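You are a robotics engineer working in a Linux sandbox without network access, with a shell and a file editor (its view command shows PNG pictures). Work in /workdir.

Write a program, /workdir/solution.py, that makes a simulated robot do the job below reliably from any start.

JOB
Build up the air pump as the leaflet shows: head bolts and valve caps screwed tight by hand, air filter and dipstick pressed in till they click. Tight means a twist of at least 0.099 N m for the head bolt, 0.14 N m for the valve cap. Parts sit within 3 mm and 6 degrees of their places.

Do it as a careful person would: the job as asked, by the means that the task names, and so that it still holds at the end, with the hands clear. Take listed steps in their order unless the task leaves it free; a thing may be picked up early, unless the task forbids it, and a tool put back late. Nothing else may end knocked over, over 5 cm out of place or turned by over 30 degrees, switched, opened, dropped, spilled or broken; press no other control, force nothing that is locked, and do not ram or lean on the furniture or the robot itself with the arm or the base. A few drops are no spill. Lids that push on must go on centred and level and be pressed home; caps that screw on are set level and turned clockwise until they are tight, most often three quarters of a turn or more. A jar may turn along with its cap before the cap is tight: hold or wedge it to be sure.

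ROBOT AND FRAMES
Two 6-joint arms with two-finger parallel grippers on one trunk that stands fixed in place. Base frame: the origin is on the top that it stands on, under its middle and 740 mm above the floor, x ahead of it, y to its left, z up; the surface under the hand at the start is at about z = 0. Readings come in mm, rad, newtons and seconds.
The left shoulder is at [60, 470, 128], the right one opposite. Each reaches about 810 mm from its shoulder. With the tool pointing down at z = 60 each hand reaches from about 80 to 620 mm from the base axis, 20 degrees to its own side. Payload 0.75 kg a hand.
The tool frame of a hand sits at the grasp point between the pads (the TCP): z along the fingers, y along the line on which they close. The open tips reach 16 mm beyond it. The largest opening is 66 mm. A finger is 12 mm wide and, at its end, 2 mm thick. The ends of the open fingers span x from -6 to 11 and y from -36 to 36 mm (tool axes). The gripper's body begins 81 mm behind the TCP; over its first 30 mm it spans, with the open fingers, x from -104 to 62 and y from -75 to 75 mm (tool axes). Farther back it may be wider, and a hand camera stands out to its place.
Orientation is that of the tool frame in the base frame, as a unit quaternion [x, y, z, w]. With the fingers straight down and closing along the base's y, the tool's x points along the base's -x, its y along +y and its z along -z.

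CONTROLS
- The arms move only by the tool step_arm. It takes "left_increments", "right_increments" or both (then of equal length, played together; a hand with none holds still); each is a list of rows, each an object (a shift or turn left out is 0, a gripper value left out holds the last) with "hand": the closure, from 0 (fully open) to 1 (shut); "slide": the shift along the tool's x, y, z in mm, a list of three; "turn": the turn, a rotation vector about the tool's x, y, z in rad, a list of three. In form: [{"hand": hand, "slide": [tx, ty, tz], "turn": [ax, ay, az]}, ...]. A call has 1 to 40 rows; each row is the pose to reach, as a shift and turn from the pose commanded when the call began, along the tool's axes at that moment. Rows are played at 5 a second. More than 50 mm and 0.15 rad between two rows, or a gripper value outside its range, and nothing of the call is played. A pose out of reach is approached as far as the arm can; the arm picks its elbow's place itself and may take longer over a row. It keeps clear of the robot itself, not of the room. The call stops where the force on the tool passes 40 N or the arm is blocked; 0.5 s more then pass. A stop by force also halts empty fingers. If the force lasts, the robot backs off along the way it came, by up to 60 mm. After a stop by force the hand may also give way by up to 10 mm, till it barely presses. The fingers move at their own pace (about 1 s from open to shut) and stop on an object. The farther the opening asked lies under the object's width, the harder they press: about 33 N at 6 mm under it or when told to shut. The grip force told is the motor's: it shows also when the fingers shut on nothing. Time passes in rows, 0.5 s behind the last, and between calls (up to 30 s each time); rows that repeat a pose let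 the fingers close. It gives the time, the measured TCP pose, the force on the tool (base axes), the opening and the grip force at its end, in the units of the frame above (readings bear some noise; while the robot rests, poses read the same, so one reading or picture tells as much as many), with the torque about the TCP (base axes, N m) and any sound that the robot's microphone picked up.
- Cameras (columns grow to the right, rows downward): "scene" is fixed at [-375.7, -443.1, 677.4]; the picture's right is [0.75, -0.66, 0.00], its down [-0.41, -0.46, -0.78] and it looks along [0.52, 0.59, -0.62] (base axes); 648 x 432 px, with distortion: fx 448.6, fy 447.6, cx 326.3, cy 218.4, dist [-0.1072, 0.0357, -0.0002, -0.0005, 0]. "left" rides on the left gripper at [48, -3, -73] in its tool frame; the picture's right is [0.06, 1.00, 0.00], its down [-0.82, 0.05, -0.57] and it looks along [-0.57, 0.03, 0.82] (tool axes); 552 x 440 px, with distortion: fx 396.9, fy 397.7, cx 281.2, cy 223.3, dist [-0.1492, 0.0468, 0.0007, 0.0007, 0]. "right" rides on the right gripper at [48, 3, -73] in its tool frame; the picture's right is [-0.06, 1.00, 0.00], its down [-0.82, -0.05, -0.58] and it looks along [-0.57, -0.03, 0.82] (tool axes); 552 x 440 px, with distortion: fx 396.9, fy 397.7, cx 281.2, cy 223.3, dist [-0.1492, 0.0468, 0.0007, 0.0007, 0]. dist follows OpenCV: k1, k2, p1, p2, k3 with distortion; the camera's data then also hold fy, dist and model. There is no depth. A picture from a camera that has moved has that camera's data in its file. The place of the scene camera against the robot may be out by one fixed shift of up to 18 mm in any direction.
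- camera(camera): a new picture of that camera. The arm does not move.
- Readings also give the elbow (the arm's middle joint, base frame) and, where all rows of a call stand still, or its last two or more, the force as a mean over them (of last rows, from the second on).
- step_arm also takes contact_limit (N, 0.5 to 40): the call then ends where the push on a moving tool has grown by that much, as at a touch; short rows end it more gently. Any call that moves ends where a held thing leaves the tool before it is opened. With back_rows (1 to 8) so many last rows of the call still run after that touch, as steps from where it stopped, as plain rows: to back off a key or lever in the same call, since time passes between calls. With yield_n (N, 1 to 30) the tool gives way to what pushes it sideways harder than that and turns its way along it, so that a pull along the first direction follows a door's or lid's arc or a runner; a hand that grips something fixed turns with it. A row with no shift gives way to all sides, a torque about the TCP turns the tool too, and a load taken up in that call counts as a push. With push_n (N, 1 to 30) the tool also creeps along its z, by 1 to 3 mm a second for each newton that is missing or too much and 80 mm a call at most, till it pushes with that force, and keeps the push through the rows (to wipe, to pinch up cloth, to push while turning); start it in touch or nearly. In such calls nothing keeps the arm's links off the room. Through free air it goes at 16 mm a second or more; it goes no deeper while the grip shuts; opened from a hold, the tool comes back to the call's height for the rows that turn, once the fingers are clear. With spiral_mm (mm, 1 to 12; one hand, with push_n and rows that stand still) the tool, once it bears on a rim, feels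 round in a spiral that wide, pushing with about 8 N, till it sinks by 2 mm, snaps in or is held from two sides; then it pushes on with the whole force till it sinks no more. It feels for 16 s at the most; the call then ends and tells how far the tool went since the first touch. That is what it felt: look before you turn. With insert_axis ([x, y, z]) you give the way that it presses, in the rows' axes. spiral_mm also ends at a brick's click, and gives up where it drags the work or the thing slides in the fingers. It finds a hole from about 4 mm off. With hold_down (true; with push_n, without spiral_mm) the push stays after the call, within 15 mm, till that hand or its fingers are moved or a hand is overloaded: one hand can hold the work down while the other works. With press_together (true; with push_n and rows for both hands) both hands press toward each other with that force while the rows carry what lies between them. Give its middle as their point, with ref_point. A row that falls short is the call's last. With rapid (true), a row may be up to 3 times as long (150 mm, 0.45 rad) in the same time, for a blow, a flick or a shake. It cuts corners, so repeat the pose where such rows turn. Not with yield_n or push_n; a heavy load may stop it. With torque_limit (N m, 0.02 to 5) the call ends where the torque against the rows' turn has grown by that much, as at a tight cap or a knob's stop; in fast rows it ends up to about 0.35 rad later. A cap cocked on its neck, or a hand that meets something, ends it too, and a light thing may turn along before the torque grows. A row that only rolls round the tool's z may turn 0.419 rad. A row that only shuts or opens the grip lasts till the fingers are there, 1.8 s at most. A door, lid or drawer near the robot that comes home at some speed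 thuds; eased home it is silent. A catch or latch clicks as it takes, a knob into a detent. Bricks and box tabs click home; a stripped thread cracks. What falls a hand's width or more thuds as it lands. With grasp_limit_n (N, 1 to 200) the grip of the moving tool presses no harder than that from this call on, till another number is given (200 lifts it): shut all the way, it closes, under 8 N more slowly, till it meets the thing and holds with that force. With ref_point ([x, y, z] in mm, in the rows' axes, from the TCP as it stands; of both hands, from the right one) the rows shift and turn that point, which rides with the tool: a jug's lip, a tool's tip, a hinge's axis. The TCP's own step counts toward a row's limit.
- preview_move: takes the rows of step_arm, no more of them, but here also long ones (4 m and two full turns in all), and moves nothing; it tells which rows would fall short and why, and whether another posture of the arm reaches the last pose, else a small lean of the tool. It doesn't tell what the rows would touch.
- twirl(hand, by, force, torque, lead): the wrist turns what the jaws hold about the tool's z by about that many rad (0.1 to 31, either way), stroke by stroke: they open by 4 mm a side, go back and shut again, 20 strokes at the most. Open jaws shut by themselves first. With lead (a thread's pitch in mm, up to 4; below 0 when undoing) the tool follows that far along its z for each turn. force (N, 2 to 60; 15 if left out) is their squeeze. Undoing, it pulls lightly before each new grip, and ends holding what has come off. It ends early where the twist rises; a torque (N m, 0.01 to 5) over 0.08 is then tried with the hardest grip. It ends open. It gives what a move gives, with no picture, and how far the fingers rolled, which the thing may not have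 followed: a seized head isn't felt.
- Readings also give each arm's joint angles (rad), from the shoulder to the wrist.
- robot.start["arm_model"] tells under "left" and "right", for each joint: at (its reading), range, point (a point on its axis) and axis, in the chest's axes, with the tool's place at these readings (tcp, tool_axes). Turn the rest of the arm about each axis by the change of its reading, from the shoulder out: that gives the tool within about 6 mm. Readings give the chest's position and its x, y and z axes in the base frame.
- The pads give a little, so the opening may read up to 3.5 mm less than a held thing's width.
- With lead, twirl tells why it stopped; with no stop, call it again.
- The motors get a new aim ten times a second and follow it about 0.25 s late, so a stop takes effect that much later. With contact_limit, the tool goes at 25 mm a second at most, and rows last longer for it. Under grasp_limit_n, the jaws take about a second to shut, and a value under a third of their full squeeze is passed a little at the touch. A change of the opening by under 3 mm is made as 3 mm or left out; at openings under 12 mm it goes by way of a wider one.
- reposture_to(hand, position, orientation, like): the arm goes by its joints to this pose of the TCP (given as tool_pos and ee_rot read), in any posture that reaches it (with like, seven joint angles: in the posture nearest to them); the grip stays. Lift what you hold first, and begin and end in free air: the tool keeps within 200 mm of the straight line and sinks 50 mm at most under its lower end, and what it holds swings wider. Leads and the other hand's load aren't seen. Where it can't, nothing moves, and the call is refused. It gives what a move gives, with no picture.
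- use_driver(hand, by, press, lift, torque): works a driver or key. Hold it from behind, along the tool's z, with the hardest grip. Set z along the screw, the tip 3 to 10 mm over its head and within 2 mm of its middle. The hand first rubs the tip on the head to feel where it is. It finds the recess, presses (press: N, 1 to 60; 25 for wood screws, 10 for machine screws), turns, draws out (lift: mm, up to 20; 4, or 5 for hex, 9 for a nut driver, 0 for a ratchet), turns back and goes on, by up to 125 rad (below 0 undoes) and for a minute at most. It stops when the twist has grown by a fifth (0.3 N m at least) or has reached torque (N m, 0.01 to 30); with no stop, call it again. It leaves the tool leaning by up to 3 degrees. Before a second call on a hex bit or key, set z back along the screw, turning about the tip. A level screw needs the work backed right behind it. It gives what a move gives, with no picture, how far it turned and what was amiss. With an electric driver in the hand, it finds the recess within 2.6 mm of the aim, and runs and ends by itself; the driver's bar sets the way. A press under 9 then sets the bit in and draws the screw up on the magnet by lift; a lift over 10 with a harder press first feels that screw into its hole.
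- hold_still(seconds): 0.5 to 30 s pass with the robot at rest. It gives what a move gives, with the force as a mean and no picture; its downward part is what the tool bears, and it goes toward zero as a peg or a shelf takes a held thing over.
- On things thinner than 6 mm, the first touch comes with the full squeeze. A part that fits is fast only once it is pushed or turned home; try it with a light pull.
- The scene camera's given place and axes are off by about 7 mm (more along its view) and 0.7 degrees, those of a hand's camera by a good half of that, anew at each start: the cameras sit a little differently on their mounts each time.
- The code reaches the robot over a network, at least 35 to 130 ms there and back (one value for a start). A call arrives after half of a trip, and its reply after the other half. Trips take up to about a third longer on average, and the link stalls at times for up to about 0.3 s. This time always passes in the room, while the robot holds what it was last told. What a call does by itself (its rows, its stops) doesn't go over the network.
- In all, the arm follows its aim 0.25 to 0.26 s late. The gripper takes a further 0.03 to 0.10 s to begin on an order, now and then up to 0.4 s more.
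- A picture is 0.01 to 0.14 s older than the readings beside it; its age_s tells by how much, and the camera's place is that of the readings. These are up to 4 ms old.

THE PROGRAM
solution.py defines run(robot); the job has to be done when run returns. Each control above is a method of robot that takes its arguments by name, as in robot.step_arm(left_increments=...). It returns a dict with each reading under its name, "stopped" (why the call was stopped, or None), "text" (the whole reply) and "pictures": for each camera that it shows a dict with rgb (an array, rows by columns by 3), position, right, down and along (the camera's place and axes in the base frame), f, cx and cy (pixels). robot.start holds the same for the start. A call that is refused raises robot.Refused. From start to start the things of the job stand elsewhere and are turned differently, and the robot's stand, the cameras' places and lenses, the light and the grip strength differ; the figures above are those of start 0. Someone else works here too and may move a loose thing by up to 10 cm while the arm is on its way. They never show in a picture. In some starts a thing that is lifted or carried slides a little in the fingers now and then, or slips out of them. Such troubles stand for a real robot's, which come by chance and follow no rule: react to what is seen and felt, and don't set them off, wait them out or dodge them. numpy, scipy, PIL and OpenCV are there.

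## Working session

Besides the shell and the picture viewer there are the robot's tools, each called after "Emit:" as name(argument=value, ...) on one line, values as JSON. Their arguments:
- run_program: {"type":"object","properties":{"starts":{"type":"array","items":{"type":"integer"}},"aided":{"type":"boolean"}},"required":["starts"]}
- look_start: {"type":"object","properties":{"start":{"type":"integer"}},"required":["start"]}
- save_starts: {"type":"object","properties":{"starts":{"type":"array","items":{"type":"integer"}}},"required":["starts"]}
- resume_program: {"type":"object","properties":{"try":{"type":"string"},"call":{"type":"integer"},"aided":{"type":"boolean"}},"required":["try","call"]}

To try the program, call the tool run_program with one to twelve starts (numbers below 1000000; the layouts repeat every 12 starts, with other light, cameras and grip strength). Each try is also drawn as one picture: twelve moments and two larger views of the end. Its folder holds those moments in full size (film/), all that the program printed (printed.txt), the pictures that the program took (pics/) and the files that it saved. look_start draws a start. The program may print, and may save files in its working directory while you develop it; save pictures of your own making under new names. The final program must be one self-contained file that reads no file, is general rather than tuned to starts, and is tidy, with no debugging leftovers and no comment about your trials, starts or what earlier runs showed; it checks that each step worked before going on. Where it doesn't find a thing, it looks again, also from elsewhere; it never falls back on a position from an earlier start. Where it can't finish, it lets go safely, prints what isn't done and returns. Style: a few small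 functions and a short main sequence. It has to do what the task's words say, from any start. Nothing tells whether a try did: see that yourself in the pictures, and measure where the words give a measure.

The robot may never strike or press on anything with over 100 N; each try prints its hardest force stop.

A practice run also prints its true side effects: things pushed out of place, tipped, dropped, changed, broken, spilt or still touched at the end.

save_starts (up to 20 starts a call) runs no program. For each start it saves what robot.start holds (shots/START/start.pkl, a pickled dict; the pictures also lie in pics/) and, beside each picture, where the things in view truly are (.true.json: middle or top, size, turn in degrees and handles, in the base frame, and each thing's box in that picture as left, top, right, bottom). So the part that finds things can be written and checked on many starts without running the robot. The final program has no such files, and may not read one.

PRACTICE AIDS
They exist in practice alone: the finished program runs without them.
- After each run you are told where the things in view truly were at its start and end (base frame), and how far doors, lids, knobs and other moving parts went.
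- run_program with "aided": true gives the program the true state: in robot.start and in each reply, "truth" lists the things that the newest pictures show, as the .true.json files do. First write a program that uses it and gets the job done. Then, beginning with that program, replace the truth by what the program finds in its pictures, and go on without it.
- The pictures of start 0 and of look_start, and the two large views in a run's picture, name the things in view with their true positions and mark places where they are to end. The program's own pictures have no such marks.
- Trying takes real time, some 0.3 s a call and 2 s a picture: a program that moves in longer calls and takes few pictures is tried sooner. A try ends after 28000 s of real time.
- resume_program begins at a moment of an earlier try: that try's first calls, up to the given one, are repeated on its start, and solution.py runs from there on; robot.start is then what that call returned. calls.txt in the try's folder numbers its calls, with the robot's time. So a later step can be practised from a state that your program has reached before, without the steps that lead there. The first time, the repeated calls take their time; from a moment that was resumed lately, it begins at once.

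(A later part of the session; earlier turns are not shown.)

View /workdir/v/s.png

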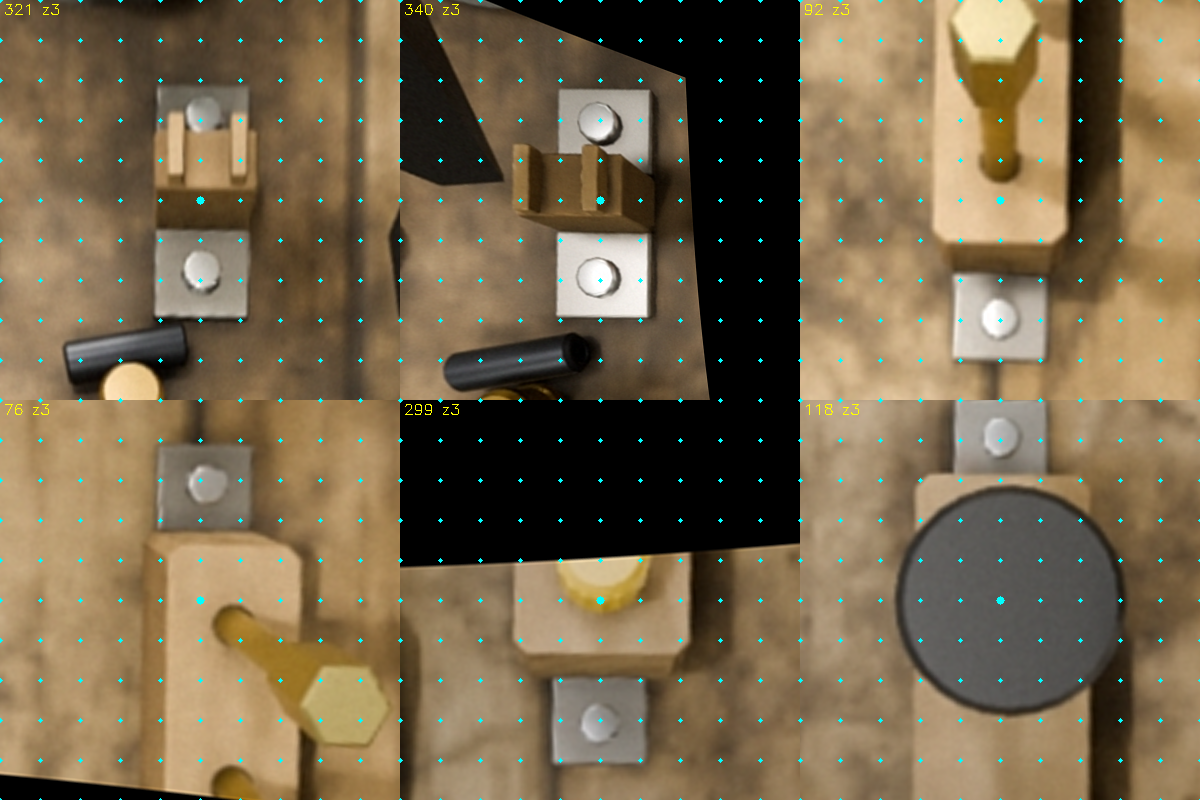

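```bash
cd /workdir; wc -l src/*.py; cat src/c_arm.py
```

```text
  265 src/a_geometry.py
  328 src/b_belief.py
  285 src/c_arm.py
  143 src/d_find.py
  190 src/e_look.py
  288 src/f_handle.py
  203 src/g_job.py
 1702 total


# -------------------------------------------------------------------- arms

def blend(a, b, t):
    """The pose a share t of the way from a to b."""
    T = a @ twist(t * untwist(inv(a) @ b))
    T[:3, 3] = (1 - t) * a[:3, 3] + t * b[:3, 3]
    return T


def facing(T):
    return heading(T[:3, 1]) - 90


def toward(T, point, length):
    """A level step of that length from the pose toward the point."""
    way = (point - T[:3, 3]) * (1, 1, 0)
    return length * way / norm(way)


class Arm:
    """An arm with its hand camera. It is given true poses, and turns them into the robot's own."""
    WANDER, MARGINS = spread(.4, .15), np.array([.1, .1, .22, .1, .08, .12])

    def __init__(self, bench, side):
        self.bench, self.side, self.sign = bench, side, 1 if side == 'left' else -1
        self.held, self.source, self.snapped = None, None, False
        start, belief = bench.robot.start, bench.belief
        picture = Picture(start['pictures'][side])
        self.base = Frame(belief, sigma=spread((4, 4, 1.5), (.15, .15, 0)))
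        self.joints = Joints(belief, self.base, start['arm_model'][side], start[side + '_tool_pos'])
        self.tool = Frame(belief, self.joints, sigma=self.WANDER)
        self.mount = inv(self.joints.end) @ picture.read_pose
        self.camera = Frame(belief, self.tool, self.mount, spread((3.5, 3.5, 7), .45))
        self.fingers, self.grip = Frame(belief, self.tool), Frame(belief, self.tool)
        self.note(start)
        self.aim = self.sent = self.read
        self.way, self.widest = np.zeros(6), self.opening
        self.view(picture).track(self.fingers)

    def note(self, reply):
        T = shift(*reply[self.side + '_tool_pos'])
        T[:3, :3] = Rotation.from_quat(reply[self.side + '_ee_rot']).as_matrix()
        self.opening = reply[self.side + '_opening']
        self.snapped |= any(sound in reply.get('text', '').partition('heard')[2] for sound in ('snap', 'click'))
        self.force, self.moment = np.array(reply[self.side + '_ft_force']), np.array(reply[self.side + '_moment'])
        self.follow(T, np.array(reply[self.side + '_joint angles'])[Joints.USED])

    def follow(self, read, near):
        q = self.joints.inverse(read, near)
        q = near if q is None else q
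        keep = np.exp(-norm(q - self.joints.read) / .5)
        self.read, self.joints.read = read, q
        self.joints.correct(0)
        self.tool.local = twist(keep * untwist(self.tool.local))
        self.tool.fade(keep, self.WANDER)

    def view(self, picture):
        self.fingers.shape = finger_shape(self.opening)
        return View(picture, self.camera, self.bench.things + [self.fingers])

    def look(self):
        picture = Picture(self.bench.robot.camera(camera=self.side)['pictures'][self.side])
        self.follow(picture.read_pose @ inv(self.mount), self.joints.read)
        return self.view(picture)

    def viewpoint(self, point, yaw, lean, distance):
        """The tool pose from which the point shows just clear of the fingertips."""
        T = hand_pose((0, 0, 0), yaw, lean)
        return shift(*(point - carry(T @ self.mount, distance * np.array([0, -.2, .98])))) @ T

    def rows(self, aims, opening=None):
        hand = {} if opening is None else {'hand': float(np.clip(1 - opening / self.widest, 0, 1))}
        steps = [untwist(inv(self.sent) @ T) for T in aims]
        for last, step in zip(steps, steps[1:]):
            if norm(step[3:] - last[3:]) > np.pi:
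                step[3:] *= 1 - 2 * np.pi / norm(step[3:])
        return {self.side + '_increments': [dict(slide=d[:3].tolist(), turn=d[3:].tolist(), **hand) for d in steps]}

    def lead(self, aims):
        """The poses to send: shoulder and elbow are led by what their friction holds back."""
        q, poses = self.joints.inverse(self.aim, self.joints.read), []
        for T in aims:
            last, q = q, self.joints.inverse(T, q)
            if q is None:
                raise Trouble(f'the {self.side} arm is at the end of its reach')
            self.way = (self.way + (q - last) / np.radians(.06)).clip(-1, 1)
            friction = np.radians([0, norm((T[:3, 3] - self.joints.points[0])[:2]) / 720, .35, 0, .15, 0])
            poses.append(self.joints.forward(q + self.way * friction)[0])
        return poses

    def play(self, aims, opening=None, **options):
        poses = self.lead(aims)
        reply = self.bench.robot.step_arm(**self.rows(poses, opening), **options)
        self.note(reply)
        done = not reply['stopped'] and 'out of reach' not in reply['text']
        self.aim, self.sent, self.way = (aims[-1], poses[-1], self.way) if done else (self.read, self.read, 0 * self.way)
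        if self.held and ('left the tool' in reply['text'] or self.opening < 3):
            part, self.held = self.held, None
            self.bench.lose(part, 'has slipped out')
        return done

    def settle(self):
        """Takes the pose reached as the one aimed at, which cancels sag and drift."""
        self.aim, self.sent = self.read, self.read @ inv(self.aim) @ self.sent

    def relax(self):
        self.play([self.read])

    def open(self, opening, force=200):
        self.play([self.aim] * 2, opening, grasp_limit_n=force)

    def nudge(self, move, about=np.zeros(3), pace=1., **options):
        """Shifts the aim by move[:3] and turns it by move[3:] about a point, both in base axes."""
        pivot, move = shift(*(about + self.aim[:3, 3] - self.tool.pose[:3, 3])), np.pad(move, (0, 6 - len(move)))
        count = int(min(max(norm(move[:3]) / pace, norm(move[3:]) / .05), 39)) + 1
        return self.play([pivot @ twist(move * (k + 1) / count) @ inv(pivot) @ self.aim for k in range(count)], **options)

    def roll(self, degrees, pace=23., **options):
        count = int(abs(degrees) / pace) + 1
        return self.play([self.aim @ turn(z=degrees * (k + 1) / count) for k in range(count)], **options)

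    def swing(self, T):
        """Where the arm points for T, and how far from there the hand is turned."""
        ahead = heading(T[:3, 3] * (1, 1, 0) - self.joints.points[0])
        return np.array([ahead, (facing(T) - ahead + 180) % 360 - 180])

    def between(self, a, b):
        """Poses that lead gently from a to b."""
        yaws = self.swing(a).sum(), self.swing(b).sum()
        flat = [shift(*T[:3, 3]) @ turn(z=-yaw) @ shift(*-T[:3, 3]) @ T for T, yaw in zip((a, b), yaws)]
        spin = abs(yaws[1] - yaws[0]) + np.degrees(norm(untwist(inv(flat[0]) @ flat[1])[3:]))
        count = int(max(norm(b[:3, 3] - a[:3, 3]) / 22, spin / 4.5)) + 2
        poses = []
        for t in (1 - np.cos(np.linspace(0, np.pi, count + 1)[1:])) / 2:
            T = blend(*flat, t)
            T[:3, :3] = turn(z=yaws[0] + t * (yaws[1] - yaws[0]))[:3, :3] @ T[:3, :3]
            poses.append(T)
        return poses

    def angles(self, T):
        """The joint readings that put the tool truly at T, or None if it is out of reach."""
        joints = self.joints
        waist, roll = joints.rest[::5] + joints.axes[::5, 2] * np.radians(self.swing(T) - self.swing(joints.end))
        q = joints.inverse(inv(self.base.pose) @ T, np.array([waist, .3, 1.2, 0, 1.6, roll]))
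        if q is None or (np.abs(q - joints.offsets - joints.limits.mean(1)) > np.ptp(joints.limits, axis=1) / 2 - self.MARGINS).any():
            return None
        return q - joints.offsets

    def aims(self, poses):
        """What to command for these true poses, or None if one is out of reach."""
        angles = [self.angles(T) for T in poses]
        if any(q is None for q in angles):
            return None
        return [self.joints.forward(q)[0] for q in angles]

    def allows(self, poses):
        aims = self.aims(poses)
        if aims is None:
            return False
        return 'every row' in self.bench.robot.preview_move(**self.rows(aims[::-(len(aims) // 30 + 1)][::-1]))['text']

    def room(self, T, opening, without=(), enough=15.):
        """How much room the hand and its load have at T, from the things and from the top."""
        hand = gripper_shape(round(opening))
        heights = carry(T, hand.cloud)[:, 2]
        room = min(enough, heights[hand.cloud[:, 2] < -15].min(), 8 * (heights.min() + 1))
        room = self.bench.room(hand, T, (self.held, *without), room)
        if self.held:
            room = self.bench.room(self.held.shape, T @ inv(self.tool.pose) @ self.held.pose, (self.held, *without), room)
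        return room

    def ways(self, start, goal):
        """Stops between two poses: none, then over the top, also round the shoulder, clear of the trunk or upright."""
        yield []
        for upright, clear, height, detour in itertools.product((False, True), (0, 80), (110, 160, 210, 260, 300), (0, .5)):
            a, b = (shift(*toward(T, np.array([-70, 0, 0]), -clear * (norm(T[:2, 3]) < 200))) @
                    shift(z=max(height - T[2, 3], 0)) @ T for T in (start, goal))
            c, d = (hand_pose(T[:3, 3], facing(T)) if upright else T for T in (a, b))
            line = self.between(c, d)
            half = line[len(line) // 2]
            yield [a, c, shift(detour * (150 - half[0, 3])) @ half, d, b] if detour else [a, c, d, b]

    def route(self, goal, opening):
        """The poses of the first way to the goal that keeps clear, or else of the best one."""
        start, opening, best = self.tool.pose, max(opening, self.opening), (-8, None)
        ends = [(self.room(T, opening), T[:3, 3]) for T in (start, goal)]
        for way in self.ways(start, goal):
            stops = [start, *way, goal]
            poses = [T for a, b in zip(stops, stops[1:]) if not np.allclose(a, b) for T in self.between(a, b)] or [goal]
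            slack = min(self.room(T, opening) - min(13, *(room - 2 + norm(T[:3, 3] - end) / 8 for room, end in ends))
                        for T in poses[1::2] + [goal])
            if slack > best[0] and self.allows(poses):
                best = slack, poses
                if slack >= 0:
                    break
        if best[1] is None:
            raise Trouble(f'the {self.side} hand finds no clear way')
        return best[1]

    def travel(self, goal, opening=None):
        self.settle()
        aims = self.aims(self.route(goal, opening or 0))
        for first in range(0, len(aims), 22):
            if not self.play(aims[first:first + 22], opening):
                raise Trouble(f'the {self.side} hand was stopped on its way')

    def reaches(self, T):
        """Whether the robot would go to T from above, and a little nearer to its shoulder and trunk as well."""
        way = self.between(self.tool.pose, shift(z=max(190 - T[2, 3], 0)) @ T)[::-5][::-1]
        return self.allows(way + [shift(*toward(T, place, 7)) @ T for place in (self.joints.points[0], np.zeros(3))] + [T])

    def align(self, frame, goal, within=.8):
        """Brings a frame on the tool to a goal close by, in free air."""
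        self.settle()
        for _ in range(6):
            move = np.r_[(goal - frame.pose)[:3, 3], untwist(goal @ inv(frame.pose))[3:]]
            if norm(move[:3]) < within and norm(move[3:]) < within / 65:
                break
            self.nudge(.7 * move, frame.pose[:3, 3], pace=3)
            if norm(self.force) > 15:
                return self.relax()

    def feed(self, frame, goal, axis=-UP, step=3., push=7., longest=10., force=20.):
        """Steers a frame on the tool along the axis to its goal; gives how far short it was held up."""
        self.settle()
        for _ in range(80):
            now = frame.pose
            miss = goal[:3, 3] - now[:3, 3]
            ahead = miss @ axis
            aside = miss - ahead * axis
            if ahead < .3:
                break
            if (self.aim - self.read)[:3, 3] @ axis > push or -self.force @ axis > force:
                self.relax()
                break
            stride = min(np.clip(ahead / 2.5, step, longest), ahead + .2)
            move = np.r_[.6 * (aside - aside.clip(-.25, .25)) + stride * axis, .4 * untwist(goal @ inv(now))[3:]]
            if not self.nudge(move, now[:3, 3], pace=max(stride, step) / 2.5):
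                break
        return ahead

    def back_off(self, distance, axis=UP):
        """Moves along the axis by the distance, or as far as the arm reaches."""
        while distance > 10 and self.angles(shift(*distance * axis) @ self.tool.pose) is None:
            distance -= 5
        self.nudge(distance * axis, pace=6)


class Bench:
    """All that is known of the robot and of the things on the bench."""

    def __init__(self, robot):
        self.robot, self.belief, self.things = robot, Belief(), []
        self.lost, self.tried = collections.defaultdict(list), []
        self.add('mast', shift())
        self.add('unseen', shift(255))
        self.pump = self.add('crankcase', shift(z=-1000))
        self.arms = [Arm(self, 'right'), Arm(self, 'left')]

    def add(self, name, pose, sigma=np.zeros(6), parent=None):
        self.things.append(Frame(self.belief, parent, pose, sigma, name))
        return self.things[-1]

    def forget(self, part):
        self.things = [thing for thing in self.things if part not in (thing, thing.parent)]

    def lose(self, part, how='is not where it was'):
        self.lost[part.name].append(middle(part))
        self.forget(part)
        raise Trouble(f'the {part.name} {how}')

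    def all(self, *names):
        return [thing for thing in self.things if thing.name in names]

    def nearest_first(self, thing):
        return sorted(self.arms, key=lambda arm: -arm.sign * thing.pose[1, 3])

    def room(self, shape, T, without, enough):
        back = inv(T)
        for thing in self.things:
            if thing not in without:
                enough = shape.gap(thing.shape, back @ thing.pose, enough)
        return enough
```

```bash
cd /workdir; cat src/a_geometry.py; cat dev/ed.py; cat dev/build.py
```

```text
"""Builds up the air pump of the leaflet with two soft arms.

The hand cameras match the edges of the parts' shapes. One Kalman filter
holds the places of all parts together with the errors of both arms and
cameras, so that a held part can be steered against the very hole it goes in.
Lengths are in mm; poses are 4 x 4 matrices.
"""
import collections
import contextlib
import copy
import functools
import itertools

import cv2
import numpy as np
from scipy.spatial import ConvexHull
from scipy.spatial.transform import Rotation

inv, norm = np.linalg.inv, np.linalg.norm
UP = np.array([0., 0., 1.])


class Trouble(Exception):
    """A step did not work out."""


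# ---------------------------------------------------------------- geometry

def shift(x=0., y=0., z=0.):
    T = np.eye(4)
    T[:3, 3] = x, y, z
    return T


def twist(d):
    """The pose made of a shift d[:3] and a rotation vector d[3:]."""
    T = shift(*d[:3])
    T[:3, :3] = cv2.Rodrigues(np.array(d[3:], float))[0]
    return T


def untwist(T):
    return np.r_[T[:3, 3], Rotation.from_matrix(T[:3, :3]).as_rotvec()]


def turn(x=0., y=0., z=0.):
    """A rotation vector in degrees, as a pose."""
    return twist(np.radians([0, 0, 0, x, y, z]))


def carry(T, points):
    return np.asarray(points) @ T[:3, :3].T + T[:3, 3]


def adjoint(T):
    R, p = T[:3, :3], T[:3, 3]
    return np.block([[R, np.cross(p, R.T).T], [np.zeros((3, 3)), R]])


def heading(v):
    return np.degrees(np.arctan2(v[1], v[0]))


def angle(a, b):
    return np.degrees(np.arccos(np.clip(a @ b / norm(a) / norm(b), -1, 1)))


def hand_pose(point, yaw, lean=0., roll=0.):
    """Fingers down, the camera facing yaw; lean swings the fingers that way too."""
    return shift(*point) @ turn(z=yaw) @ turn(y=180 - lean) @ turn(x=roll)


# ------------------------------------------------------------------ shapes
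# An edge sample is (point, tangent, radius). With a radius it stands for the
# outline of a cylinder about that line, wherever it is seen from.

def ring(r, z, x=0., y=0., n=24):
    a = (np.arange(n) + .5) * 2 * np.pi / n
    return np.c_[x + r * np.cos(a), y + r * np.sin(a), z + 0 * a, -np.sin(a), np.cos(a), 0 * a, 0 * a]


def line(a, b, n=8, radius=0.):
    a, b = np.array(a, float), np.array(b, float)
    t = (np.arange(n)[:, None] + .5) / n
    return np.c_[a + (b - a) * t, np.tile((b - a) / norm(b - a), (n, 1)), np.full(n, radius)]


def wall(r, z0, z1, x=0., y=0., n=6):
    return np.vstack([line((x, y, z0), (x, y, z1), n, s * r) for s in (-1, 1)])


def loop(corners, z, n=10, trim=.1):
    p = np.c_[np.array(corners, float), np.full(len(corners), z)]
    return np.vstack([line(a + trim * (b - a), b + trim * (a - b), n) for a, b in zip(p, np.roll(p, -1, 0))])


def carry_edges(T, edges):
    return np.c_[carry(T, edges[:, :3]), edges[:, 3:6] @ T[:3, :3].T, edges[:, 6]]


def rect(x0, x1, y0, y1):
    return [(x0, y0), (x1, y0), (x1, y1), (x0, y1)]


def polygon(r, n=16, x=0., y=0.):
    return [(x + r * np.cos(a), y + r * np.sin(a)) for a in np.arange(n) * 2 * np.pi / n]


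def prism(corners, z0, z1):
    return np.array([(x, y, z) for x, y in corners for z in (z0, z1)], float)


def rod(r, z0, z1, x=0., y=0.):
    return prism(polygon(r, 16, x, y), z0, z1)


class Shape:
    """Edges to match, convex lumps that hide things or are in the way, and edges that mark its turn or show from aside only."""

    def __init__(self, edges, lumps, marks=(), flank=()):
        self.edges, self.marks, self.flank = (np.vstack([np.zeros((0, 7)), *some]) for some in ([*edges, *marks], marks, flank))
        self.lumps = lumps
        hulls = [ConvexHull(v) for v in lumps]
        self.planes = [np.unique(hull.equations.round(4), axis=0) for hull in hulls]
        ribs = [hull.points[list(rib)] for hull in hulls
                for rib in {rib for face in hull.simplices for rib in itertools.combinations(sorted(face), 2)}]
        points = [np.linspace(a, b, int(norm(b - a) / 7) + 2) for a, b in ribs] + [lump.mean(0) for lump in lumps]
        self.cloud = np.unique(np.vstack(points).round(1), axis=0)
        self.low, self.high = self.cloud.min(0), self.cloud.max(0)
        self.middle = (self.low + self.high) / 2
        self.radius = norm(self.cloud - self.middle, axis=1).max()

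    def edges_from(self, eye):
        return np.vstack([self.edges, self.flank]) if abs(angle(eye - self.middle, UP) - 90) < 50 else self.edges

    def hides(self, eye, points):
        hidden = np.zeros(len(points), bool)
        for planes in self.planes:
            rate = (points - eye) @ planes[:, :3].T
            t = -(planes[:, :3] @ eye + planes[:, 3] + .3) / np.where(rate == 0, 1e-9, rate)
            hidden |= np.where(rate < 0, t, 0).max(1).clip(0) < np.where(rate >= 0, t, 1).min(1).clip(max=1)
        return hidden

    def distance(self, points):
        return np.min([(points @ p[:, :3].T + p[:, 3]).max(1) for p in self.planes], axis=0)

    def gap(self, other, T, enough):
        """The room between this shape and another one at T, if it is less than enough."""
        if norm(carry(T, other.middle) - self.middle) < self.radius + other.radius + enough:
            for a, points in ((self, carry(T, other.cloud)), (other, carry(inv(T), self.cloud))):
                points = points[((points > a.low - enough) & (points < a.high + enough)).all(1)]
                enough = a.distance(points).min(initial=enough)
        return enough


DECK, PIN_Z, BARREL_TOP, HEAD_TOP, SEAT_TOP = 58, 82, 108, 128, 136
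BOLT_HOLES = [(22, 22), (-22, -22), (-22, 22), (22, -22)]
SEATS = [(0, 48), (0, -48)]
FILLER = (-47, 0, 37)
ALONG_Y = turn(x=-90)


def crankcase_shape():
    eye, pulley = shift(z=PIN_Z) @ ALONG_Y, shift(z=38.2) @ ALONG_Y
    deck, plate = rect(-33, 33, -37, 37), rect(-61.7, 45.4, -61.9, 61.9)
    edges = [ring(3.95, 57, x, y, 14) for x, y in BOLT_HOLES]
    edges += [ring(5.3, 14.5, x, y, 12) for x in (-51.3, 35.3) for y in (-51, 51)]
    edges += [ring(15.8, 57), loop(deck, DECK, 14), loop(plate, 7, 16, .05),
              ring(11.1, 37.1, -47, n=20), ring(4.8, 37.1, -47, n=12),
              carry_edges(eye, np.vstack([ring(8.4, -5.9, n=16), ring(8.4, 5.9, n=16), wall(8.4, -5, 5, n=3)])),
              carry_edges(pulley, np.vstack([ring(26.8, 47.9, n=28), ring(26.8, 63, n=28)]))]
    lumps = [prism(deck, 0, 56.8), prism(rect(-36, 36, -44, 42), 0, 40), prism(plate, 0, 7), rod(11.1, 0, 37.1, -47),
             carry(eye, rod(8.4, -5.9, 5.9)), prism(rect(-7, 7, -5, 5), 50, 75), carry(pulley, rod(26.8, 47.9, 63))]
    return Shape(edges, lumps)


def piston_shape():
    a = (np.arange(16) + .5) * np.pi / 8
    x, z = 6.3 * np.cos(a), 16.9 + 6.3 * np.sin(a)
    holes = [np.c_[x, s * np.sqrt(18 ** 2 - x * x), z, -np.sin(a), 0 * a, np.cos(a), 0 * a] for s in (-1, 1)]
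    rings = [ring(r, z, n=32) for r, z in ((16.8, 34), (18, 32.4), (18, 30), (18, 25.2), (18, .7))]
    return Shape(rings + [wall(18, 1, 32, n=8)], [rod(18, .7, 32.4)], holes)


def barrel_shape():
    side = rect(-28.9, 28.9, -28.9, 28.9)
    edges = [ring(4.25, z, x, y, 14) for x, y in BOLT_HOLES for z in (1, 49)] + [ring(2.8, 1, x, n=14) for x in (-24, 24)]
    edges += [ring(21.4, 50, n=32), ring(18, 49, n=32), ring(18, 1, n=32), loop(side, 49.9, 12), loop(side, .5, 12)]
    fins = [loop(side, z + 6.2 * k, 4) for z in (8.2, 11.8) for k in range(6)]
    fins += [wall(4, z, z + 6, x, y, 4) for x, y in rect(-24.9, 24.9, -24.9, 24.9) for z in (1, 43.5)]
    return Shape(edges, [prism(side, 1.2, 48.8)], [ring(1.5, 56, x, n=10) for x in (-24, 24)], fins)


def head_shape():
    side = [(29, -29), (29, 29), (8.8, 61.4), (-8.8, 61.4), (-29, 29), (-29, -29), (-8.8, -61.4), (8.8, -61.4)]
    edges = [ring(4.2, 19.2, x, y, 14) for x, y in BOLT_HOLES]
    edges += [ring(r, 28, x, y, 20) for x, y in SEATS for r in (10.1, 7.7)]
    edges += [ring(6.9, 19.8, n=20), loop(side, 19.8, 8), loop(side, .3, 5)]
    collar = np.stack([polygon(7.9, 8), polygon(10.3, 8)], axis=1)
    walls = [prism(np.vstack([collar[k - 1], collar[k]]) + seat, 0, 28) for seat in SEATS for k in range(8)]
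    return Shape(edges, [prism(side, 0, 19)] + walls)


def bolt_shape():
    head = polygon(7.5, 6)
    edges = [loop(head, 103.9, 4), loop(head, 83.5, 4), wall(3.5, 2, 83, n=20), ring(3.2, .3, n=12)]
    edges += [line((x, y, 85), (x, y, 103), 5) for x, y in head]
    return Shape(edges, [prism(head, 83.5, 103.9), rod(3.5, 0, 84)])


def leaflet_shape():
    face = np.array([(0, -210, 0), (0, 210, 0), (134, 210, 265), (134, -210, 265)])
    return Shape([line(a, b, 30) for a, b in zip(face, np.roll(face, -1, 0))],
                 [np.vstack([face, face[:2] + (193, 0, 0)]) * (1, 1.07, 1)])


def finger_shape(opening):
    edges, lumps = [], []
    for s in (-1, 1):
        def at(x, y, z):
            return np.array([x, s * (opening / 2 + y), z])
        front, back, nail = at(8.6, 0, 16), at(-1.3, -.1, 15.7), at(8.6, 1.5, 16)
        heel, knuckle = at(-14.3, 3.5, -20), at(15.7, 17.5, -20)
        edges += [line(.85 * front + .15 * back, .1 * front + .9 * back, 6),
                  line(.94 * back + .06 * heel, 1.2 * heel - .2 * back, 12),
                  line(.9 * nail + .1 * knuckle, .2 * nail + .8 * knuckle, 12)]
        middle = [heel, knuckle, at(15.7, 3.5, -20), at(-14.3, 17.5, -20)]
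        lumps += [np.array([front, back, nail, at(-1.3, 1.5, 15.7)] + middle),
                  np.array(middle + [at(x, y, z) for x in (-23, 22) for y in (6, 38) for z in (-42, -70)])]
    return Shape(edges, lumps)


@functools.lru_cache(None)
def gripper_shape(opening):
    body = [prism(rect(-22, 22, -75, 75), -111, -81), prism(rect(20, 62, -10, 10), -100, -70),
            prism(rect(-104, -25, -22, 22), -165, -100), prism(polygon(33, 8), -240, -100)]
    return Shape([], finger_shape(opening).lumps + body)


SHAPES = {
    'crankcase': crankcase_shape(),
    'piston': piston_shape(),
    'piston pin': Shape([ring(4, z, n=12) for z in (-15, 15)] + [ring(4.87, z, n=16) for z in (-14.2, 14.2)]
                        + [wall(4.87, -14, 14, n=14)], [rod(4.87, -14.3, 14.3)]),
    'barrel': barrel_shape(),
    'head': head_shape(),
    'head bolt': bolt_shape(),
    'valve': Shape([ring(6.35, z, n=28) for z in (0, 14)] + [ring(7.5, z) for z in (1.4, 12.5)] + [wall(7.05, 5, 9, n=3)],
                   [rod(7.5, 11.5, 12.5), rod(7.05, 1, 13), rod(7.5, 1.4, 3)]),
    'valve spring': Shape([ring(7.25, 15), ring(5.4, 15), ring(7.25, .2), ring(5.4, 0), wall(7.1, 0, 14)], [rod(7.25, 0, 14.5)]),
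    'valve cap': Shape([ring(r, z, n=32) for r, z in ((13.5, 22), (15, 20), (14.8, 6.3), (14.5, .9), (12.4, 0))]
                       + [wall(15, 7, 19, n=8)], [rod(14.8, 6.5, 20), rod(14.5, .9, 7)]),
    'air filter': Shape([ring(r, z, n=32) for r, z in ((19.9, 60), (21.9, 57.1), (21.9, 55.7), (20.7, 41.4), (21.9, 38.2))]
                        + [wall(8.6, 16, 32)],
                        [rod(21.9, 55.7, 57.1), rod(20.4, 41, 59), rod(21.9, 38.2, 41), rod(8.6, 0, 38)]),
    'dipstick': Shape([ring(8.15, 43), ring(10.1, 39.4), ring(10.1, 27.7), wall(10.1, 28, 38)],
                      [rod(10.1, 27.7, 39.4), rod(8.5, 39, 42), rod(2, 0, 28)],
                      flank=[wall(2, 1, 16), wall(4.85, 20, 25, n=3), ring(9.5, 26)]),
    'mast': Shape([], [rod(46, 0, 52), rod(38, 0, 110), carry(shift(z=100) @ turn(y=-21), prism(polygon(25, 8), 0, 400))]),
    'leaflet': leaflet_shape(),
    'unseen': Shape([], [np.array([(x, y, z) for x, z in ((0, 0), (134, 270), (200, 0)) for y in (-310, 310)])]),
    'rack': Shape([], [prism(rect(-16, 16, -22, 22), 0, 28)]),
    'stand': Shape([], [prism(rect(-16, 16, -22, 22), 0, 28)]),
    'cradle': Shape([], [prism(rect(-12, 12, -7, 7), 0, 15.5), prism(rect(-9, 9, -7, 7), 0, 18.5)]),
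}
def sub(f,a,b):
    s=open(f).read(); assert s.count(a)==1,(f,a,s.count(a)); open(f,'w').write(s.replace(a,b))
def between(f,a,b,new):
    s=open(f).read(); i=s.index(a); j=s.index(b,i) if b else len(s); open(f,'w').write(s[:i]+new+s[j:])
A,B,C,D,E_,F,G=['/workdir/src/'+n for n in 'a_geometry.py b_belief.py c_arm.py d_find.py e_look.py f_handle.py g_job.py'.split()]
H='/workdir/dev/hooks.py'
import sys,glob,re
# usage: build.py step1 step2 ... [key=value]   (from=<try>:<call>)
src=''.join(open(f).read() for f in sorted(glob.glob('/workdir/src/*.py')))
opt={'steps':[a for a in sys.argv[1:] if '=' not in a.split('(')[0]]}
for a in sys.argv[1:]:
    if '=' in a.split('(')[0]:
        k,v=a.split('=',1)
        if k=='from':
            t,c=v.split(':'); opt['state']=glob.glob(f'/workdir/runs/{t}/state_{c}_*.pkl')[0]; opt['call']=int(c)
        elif k=='order': opt[k]=[int(a) for a in v.split(',')]
        elif k=='drop' and ',' in v: opt[k]=sum(1<<int(a) for a in v.split(',') if a)
        else: opt[k]=int(v)
if opt['steps']:
    src+=f'\nOPT = {opt!r}\n'+open('/workdir/dev/hooks.py').read()+open('/workdir/dev/extra.py').read()
compile(src,'solution.py','exec')
open('/workdir/solution.py','w').write(src); print(opt,len(src.splitlines()))
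```

```bash
cd /workdir; cat src/f_handle.py
```

```text
# ---------------------------------------------------------------- handling

def grips_at(height, depth=0, yaws=range(0, 360, 15), leans=(0, 10, -10, 20, -20, 30)):
    """Grips (cost, tool pose) that put a point of the part's axis on the pads, at a depth beyond the TCP."""
    return [(0, hand_pose((0, 0, height), yaw, lean) @ shift(-3.5, 0, -depth)) for yaw in yaws for lean in leans]


def take(bench, part, grips, width, base, places, rise, spare=6, force=200, without=()):
    """Picks up a part so that it can come from rise to one of its places on the base; gives the arm and that place."""
    choices = [(cost, [base.pose @ place @ G, shift(*rise) @ base.pose @ place @ G], G, place)
               for cost, G in grips if is_handy(part.pose @ G) for place in places]
    arm, place = pick_up(bench, part, choices, width, spare, force, without)
    if not arm:
        if not any(thing.parent is part for thing in bench.things):
            turn_over(bench, part)
        raise Trouble(f'the {part.name} lay awkwardly')
    return arm, place


def is_handy(T):
    """Whether a tool pose comes from above, with the fingertips more or less side by side."""
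    return tilt(T) > 124 and abs(T[2, 1]) < .45


def pick_up(bench, part, choices, width, spare, force, without=()):
    """Picks up a part by the best of the choices (cost, later tool poses, grip, place); gives the arm and the place."""
    def with_grasp(cost, poses, G, place):
        T = part.pose @ G
        cost += 10 * sum(norm(untwist(inv(T) @ other) / spread(20, 25)) < 1 for other in bench.tried)
        return cost, [T, before(T, 55), *poses], G, place

    holders, choices = [thing for thing in bench.things if thing.parent is part], [with_grasp(*c) for c in choices]
    for arm in bench.nearest_first(part):
        opening = min(width + 2 * spare, arm.widest)
        choice = choose(make_way(arm), choices, opening, [part, *holders, *without])
        if choice:
            bench.tried.append(choice[1][0])
            grasp(arm, part, choice[2], width, opening, force)
            return arm, choice[3]
    return None, None


def before(T, distance):
    """A tool pose on the way to T; the last 25 mm of that way are straight down."""
    return shift(z=25) @ T @ shift(z=25 - distance)


def grasp(arm, part, G, width, opening, force):
    for distance in (55, 25):
        arm.travel(before(part.pose @ G, distance), arm.widest)
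        if not arm.look().track(part, jump=(part, level_spread(part.pose, 2, 3))):
            arm.bench.lose(part)
    arm.open(opening)
    short = arm.feed(arm.tool, part.pose @ G, step=2, force=10)
    if short > 4:
        raise Trouble(f'the fingers do not get to the {part.name}')
    for back in (0, 2, 4):
        arm.look().track(part)
        arm.align(arm.tool, shift(z=max(short, 0)) @ part.pose @ G @ shift(back), 1.3)
        arm.open(0, force)
        if abs(arm.opening + 1.5 - width) < 4:
            break
        arm.open(opening)
    else:
        raise Trouble(f'the fingers missed the {part.name}')
    for holder in [thing for thing in arm.bench.things if thing.parent is part]:
        holder.put(None, holder.pose, np.zeros(6))
    arm.held, arm.source, hold = part, part.pose, inv(arm.tool.pose) @ part.pose
    arm.grip.put(arm.tool, shift(y=-carry(hold, part.shape.middle)[1]), spread((1, .4, .7), (1, 2, 2)))
    part.put(arm.grip, hold, np.zeros(6))
    arm.feed(arm.tool, shift(z=30) @ arm.tool.pose, UP, step=4, push=15)


def check_hold(arm, strict=True):
    """Looks how the part lies in the fingers, and where the pump is."""
    view = arm.look()
    arm.grip.loosen(spread((.5, .05, .5), (.1, 1, .1)))
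    if not view.track(arm.held, jump=(arm.grip, spread((3, 0, 3), (1, 6, 1)))):
        raise Trouble(f'the {arm.held.name} has slipped')
    track_all(view, arm.bench, strict)


def insert(arm, base, place, mouth, hover, axis=-UP, aside=0., step=2.):
    """Steers the held part along the axis to its place on the base; it begins to enter at mouth before that."""
    part, arm.snapped = arm.held, False

    def goal(before):
        return shift(*-before * axis) @ base.pose @ place

    for _ in range(4):
        arm.travel(shift(aside) @ goal(mouth + hover) @ inv(part.pose) @ arm.tool.pose)
        for before in (hover / 2, 3):
            check_hold(arm)
            arm.feed(part, goal(mouth + before), axis)
        check_hold(arm)
        arm.align(part, goal(mouth + 3))
        arm.feed(part, goal(-2), axis, step, longest=step)
        arm.bench.pump.loosen(level_spread(shift(), .2, .1))
        with contextlib.suppress(Trouble):
            check_hold(arm)
        if (goal(0) - part.pose)[:3, 3] @ axis < 2:
            return
        arm.feed(part, goal(mouth + 10), -axis, push=15)
    raise Trouble(f'the {part.name} does not go in')


def press(arm, base, place):
    """Presses the held part home till it clicks."""
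    arm.settle()
    for _ in range(16):
        if arm.snapped or not arm.nudge(np.r_[.6 * (base.pose @ place - arm.held.pose)[:2, 3], -3]):
            break
    arm.relax()
    if not arm.snapped:
        raise Trouble(f'the {arm.held.name} does not click in')


def let_go(arm, base, rest, spare=6, away=UP):
    """Opens the fingers and backs off; the part should come to this rest on the base."""
    part, pump, arm.held = arm.held, arm.bench.pump, None
    part.put(pump, inv(pump.pose) @ base.pose @ rest, spread(.7, 1.5))
    arm.relax()
    arm.open(arm.opening + 2 * spare)
    arm.back_off(35, away)
    return part


def sits(arm, part, wanted, play=2.5):
    """Whether the part has this pose on the pump, seen from up to three sides; None if it does not show at all."""
    verdict = None
    for yaw in (None, 50, -50):
        view = arm.look() if yaw is None else look_at(arm, middle(part), 150, arm.swing(part.pose)[0] + yaw, 5)
        track_pump(view, arm.bench, part)
        if view.track(part, jump=(part, spread(4, (6, 6, 10)))):
            verdict = norm(carry(part.local - wanted, part.shape.middle)) < play and angle(part.local[:3, 2], wanted[:3, 2]) < 4
            if verdict:
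                break
    return verdict


def confirm(arm, part, play=2.5):
    """Makes sure that the part has come to rest where it should; if not, it counts as loose again."""
    verdict = sits(arm, part, part.local, play)
    if verdict is None:
        arm.bench.lose(part)
    if not verdict:
        part.put(None, part.pose, spread(1, 2))
        raise Trouble(f'the {part.name} does not sit right')


def screw(bench, part, height, width, torque, seated, push=0, lift=0):
    """Runs a bolt or cap down stroke by stroke with a light grip, twists it tight and checks its height."""
    arm, stiff, reached = make_way(bench.nearest_first(bench.pump)[0]), part.local[2, 3] < seated + .5, 0

    def over(above, along=0):
        return hand_pose(carry(part.pose, (0, 0, height + above)), arm.swing(part.pose)[0] + 155) @ shift(along)

    arm.travel(over(28), width + 8)
    for _ in range(14):
        track_all(arm.look(), bench, True)
        arm.feed(arm.tool, over(0, -3 * stiff), step=4)
        arm.align(arm.tool, over(0, -3 * stiff), 1.3)
        if stiff:
            reached = tighten(arm, part, torque)
            stiff = reached > .1
        else:
            arm.open(0, 12)
            if push:
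                arm.nudge(-push * UP, pace=2)
            stiff = not arm.roll(310, 23 if part.local[2, 3] > seated + 2 else 10, torque_limit=.08)
        gripped = arm.opening > 3
        arm.relax()
        arm.open(width + 8)
        bench.pump.loosen(level_spread(shift(), .5, .5))
        part.local[2, 3] = max(part.local[2, 3] - 1.1, seated)
        part.loosen(spread((.2, .2, 1.2), (.3, .3, 30)))
        if reached > torque or not gripped:
            break
        if lift:
            arm.back_off(lift)
        arm.roll(arm.swing(arm.tool.pose)[1] - 155)
    arm.back_off(35)
    if reached <= torque or not sits(arm, part, shift(z=seated - part.local[2, 3]) @ part.local):
        raise Trouble(f'the {part.name} is not screwed home')


def tighten(arm, part, torque):
    """Grips hard, bears down so that the pump stays put, and twists in small steps; gives the torque reached."""
    arm.open(0)
    arm.relax()
    arm.nudge(-3 * UP)
    twists, most = [0, 0], 0
    while most <= torque and len(twists) < 46 and arm.opening > 3:
        if not arm.nudge(np.radians([0, 0, 0, 0, 0, -1.5]), part.pose[:3, 3]):
            break
        twists.append(-arm.moment @ arm.read[:3, 2])
        most = max(most, np.mean(twists[-3:]))
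    return most


def set_down(arm, place):
    """Puts the held part on the bench."""
    part = arm.held
    arm.travel(shift(z=30) @ place @ inv(part.pose) @ arm.tool.pose)
    check_hold(arm, False)
    arm.align(part, shift(z=15) @ place)
    arm.feed(part, shift(z=-.3) @ place, step=2, push=3, force=10)
    arm.held = None
    part.put(None, place, level_spread(place, 3, 5))
    arm.relax()
    arm.open(arm.opening + 12)
    arm.back_off(45)


def free_spots(bench, part):
    """Roomy places near the middle of either side of the bench; the pin can only be fitted from the right."""
    def room(T):
        return bench.room(part.shape, T, [part], 80)

    for sign in (-1,) if part.name == 'piston pin' else (-1, 1):
        spots = [shift(x, y * sign) for x in range(20, 201, 20) for y in range(100, 301, 20)
                 if np.hypot(x, y) > 140 and np.hypot(x - 60, y - 470) > 210]
        spots = sorted((T for T in spots if room(T) > 20), key=lambda T: norm(T - shift(110, 180 * sign)) / 5 - room(T))
        for _ in range(3):
            yield from spots[:1]
            spots = [T for T in spots if norm(T - spots[0]) > 70]


def workable_tilt(part):
    """Parts that come in a holder can be taken as they lie; the others have to stand upright."""
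    return 90 if KINDS[part.name].holder else 0


def moves(part, spots, by_ends):
    """The choices for taking a part by its sides or its ends, and setting it down as near to a workable tilt as may be."""
    kind, on_side = KINDS[part.name], 70 if part.name == 'head' else 90
    pitches = (90, -90) if by_ends else (0, on_side, -on_side, 180)
    for yaw, pitch, lean in itertools.product(kind.sides, pitches, (-60, -40, -20, 0, 25, 50, 70)):
        rest = on_top(part.shape, turn(y=pitch) @ turn(z=-yaw))

        def grip(facing, leaning):
            return hand_pose(carry(rest, (0, 0, kind.waist)), facing, leaning) @ shift(-3.5, 0, kind.reach - 16)

        T = grip(90 * by_ends, lean)
        next_grips = [grip(90 - pitch, -40), grip(90 + pitch, 35)] if abs(pitch) == 90 else []
        if is_handy(part.pose @ inv(rest) @ T) and abs(pitch) >= workable_tilt(part):
            for spot in spots:
                yield abs(pitch), [spot @ pose for pose in (T, shift(z=45) @ T, *next_grips)], inv(rest) @ T, spot @ rest


def turn_over(bench, part):
    """Moves a part to a free spot, and turns it by up to a quarter turn on the way."""
    spots, length = [T for spot in free_spots(bench, part) for T in spins(spot, 30)], np.ptp(part.shape.edges[:, 2])
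    for spare, by_ends in itertools.product((6, 3), (False, True)[:1 + (length < 40)]):
        arm, place = pick_up(bench, part, moves(part, spots, by_ends), length if by_ends else KINDS[part.name].width,
                             spare, 200 if part.shape.radius > 30 else 14)
        if arm:
            set_down(arm, place)
            if not examine(bench, part):
                bench.lose(part)
            return
    raise Trouble(f'no hand has room to take the {part.name}')


def inspect(bench, name):
    """Gives the nearer arm and a loose part of that name, which it first turns over if it has fallen."""
    find_parts(bench)
    part = next(part for part in bench.all(name) if part.parent is None)
    bench.things.append(bench.things.pop(bench.things.index(part)))
    for _ in range(5):
        arm = look_closely(bench, part)
        if tilt(part.pose) < workable_tilt(part) + 9:
            return arm, part
        turn_over(bench, part)
    raise Trouble(f'the {name} does not stay upright')


def clear(*arms):
    """Frees the hands after trouble: what they still hold goes back to where it came from."""
    for arm in arms:
        arm.relax()
        if arm.held:
            arm.feed(arm.tool, shift(z=40) @ arm.tool.pose, UP, step=4, push=15)
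            set_down(arm, arm.source)
        elif arm.room(arm.tool.pose, arm.widest) < 15:
            arm.back_off(45)
```

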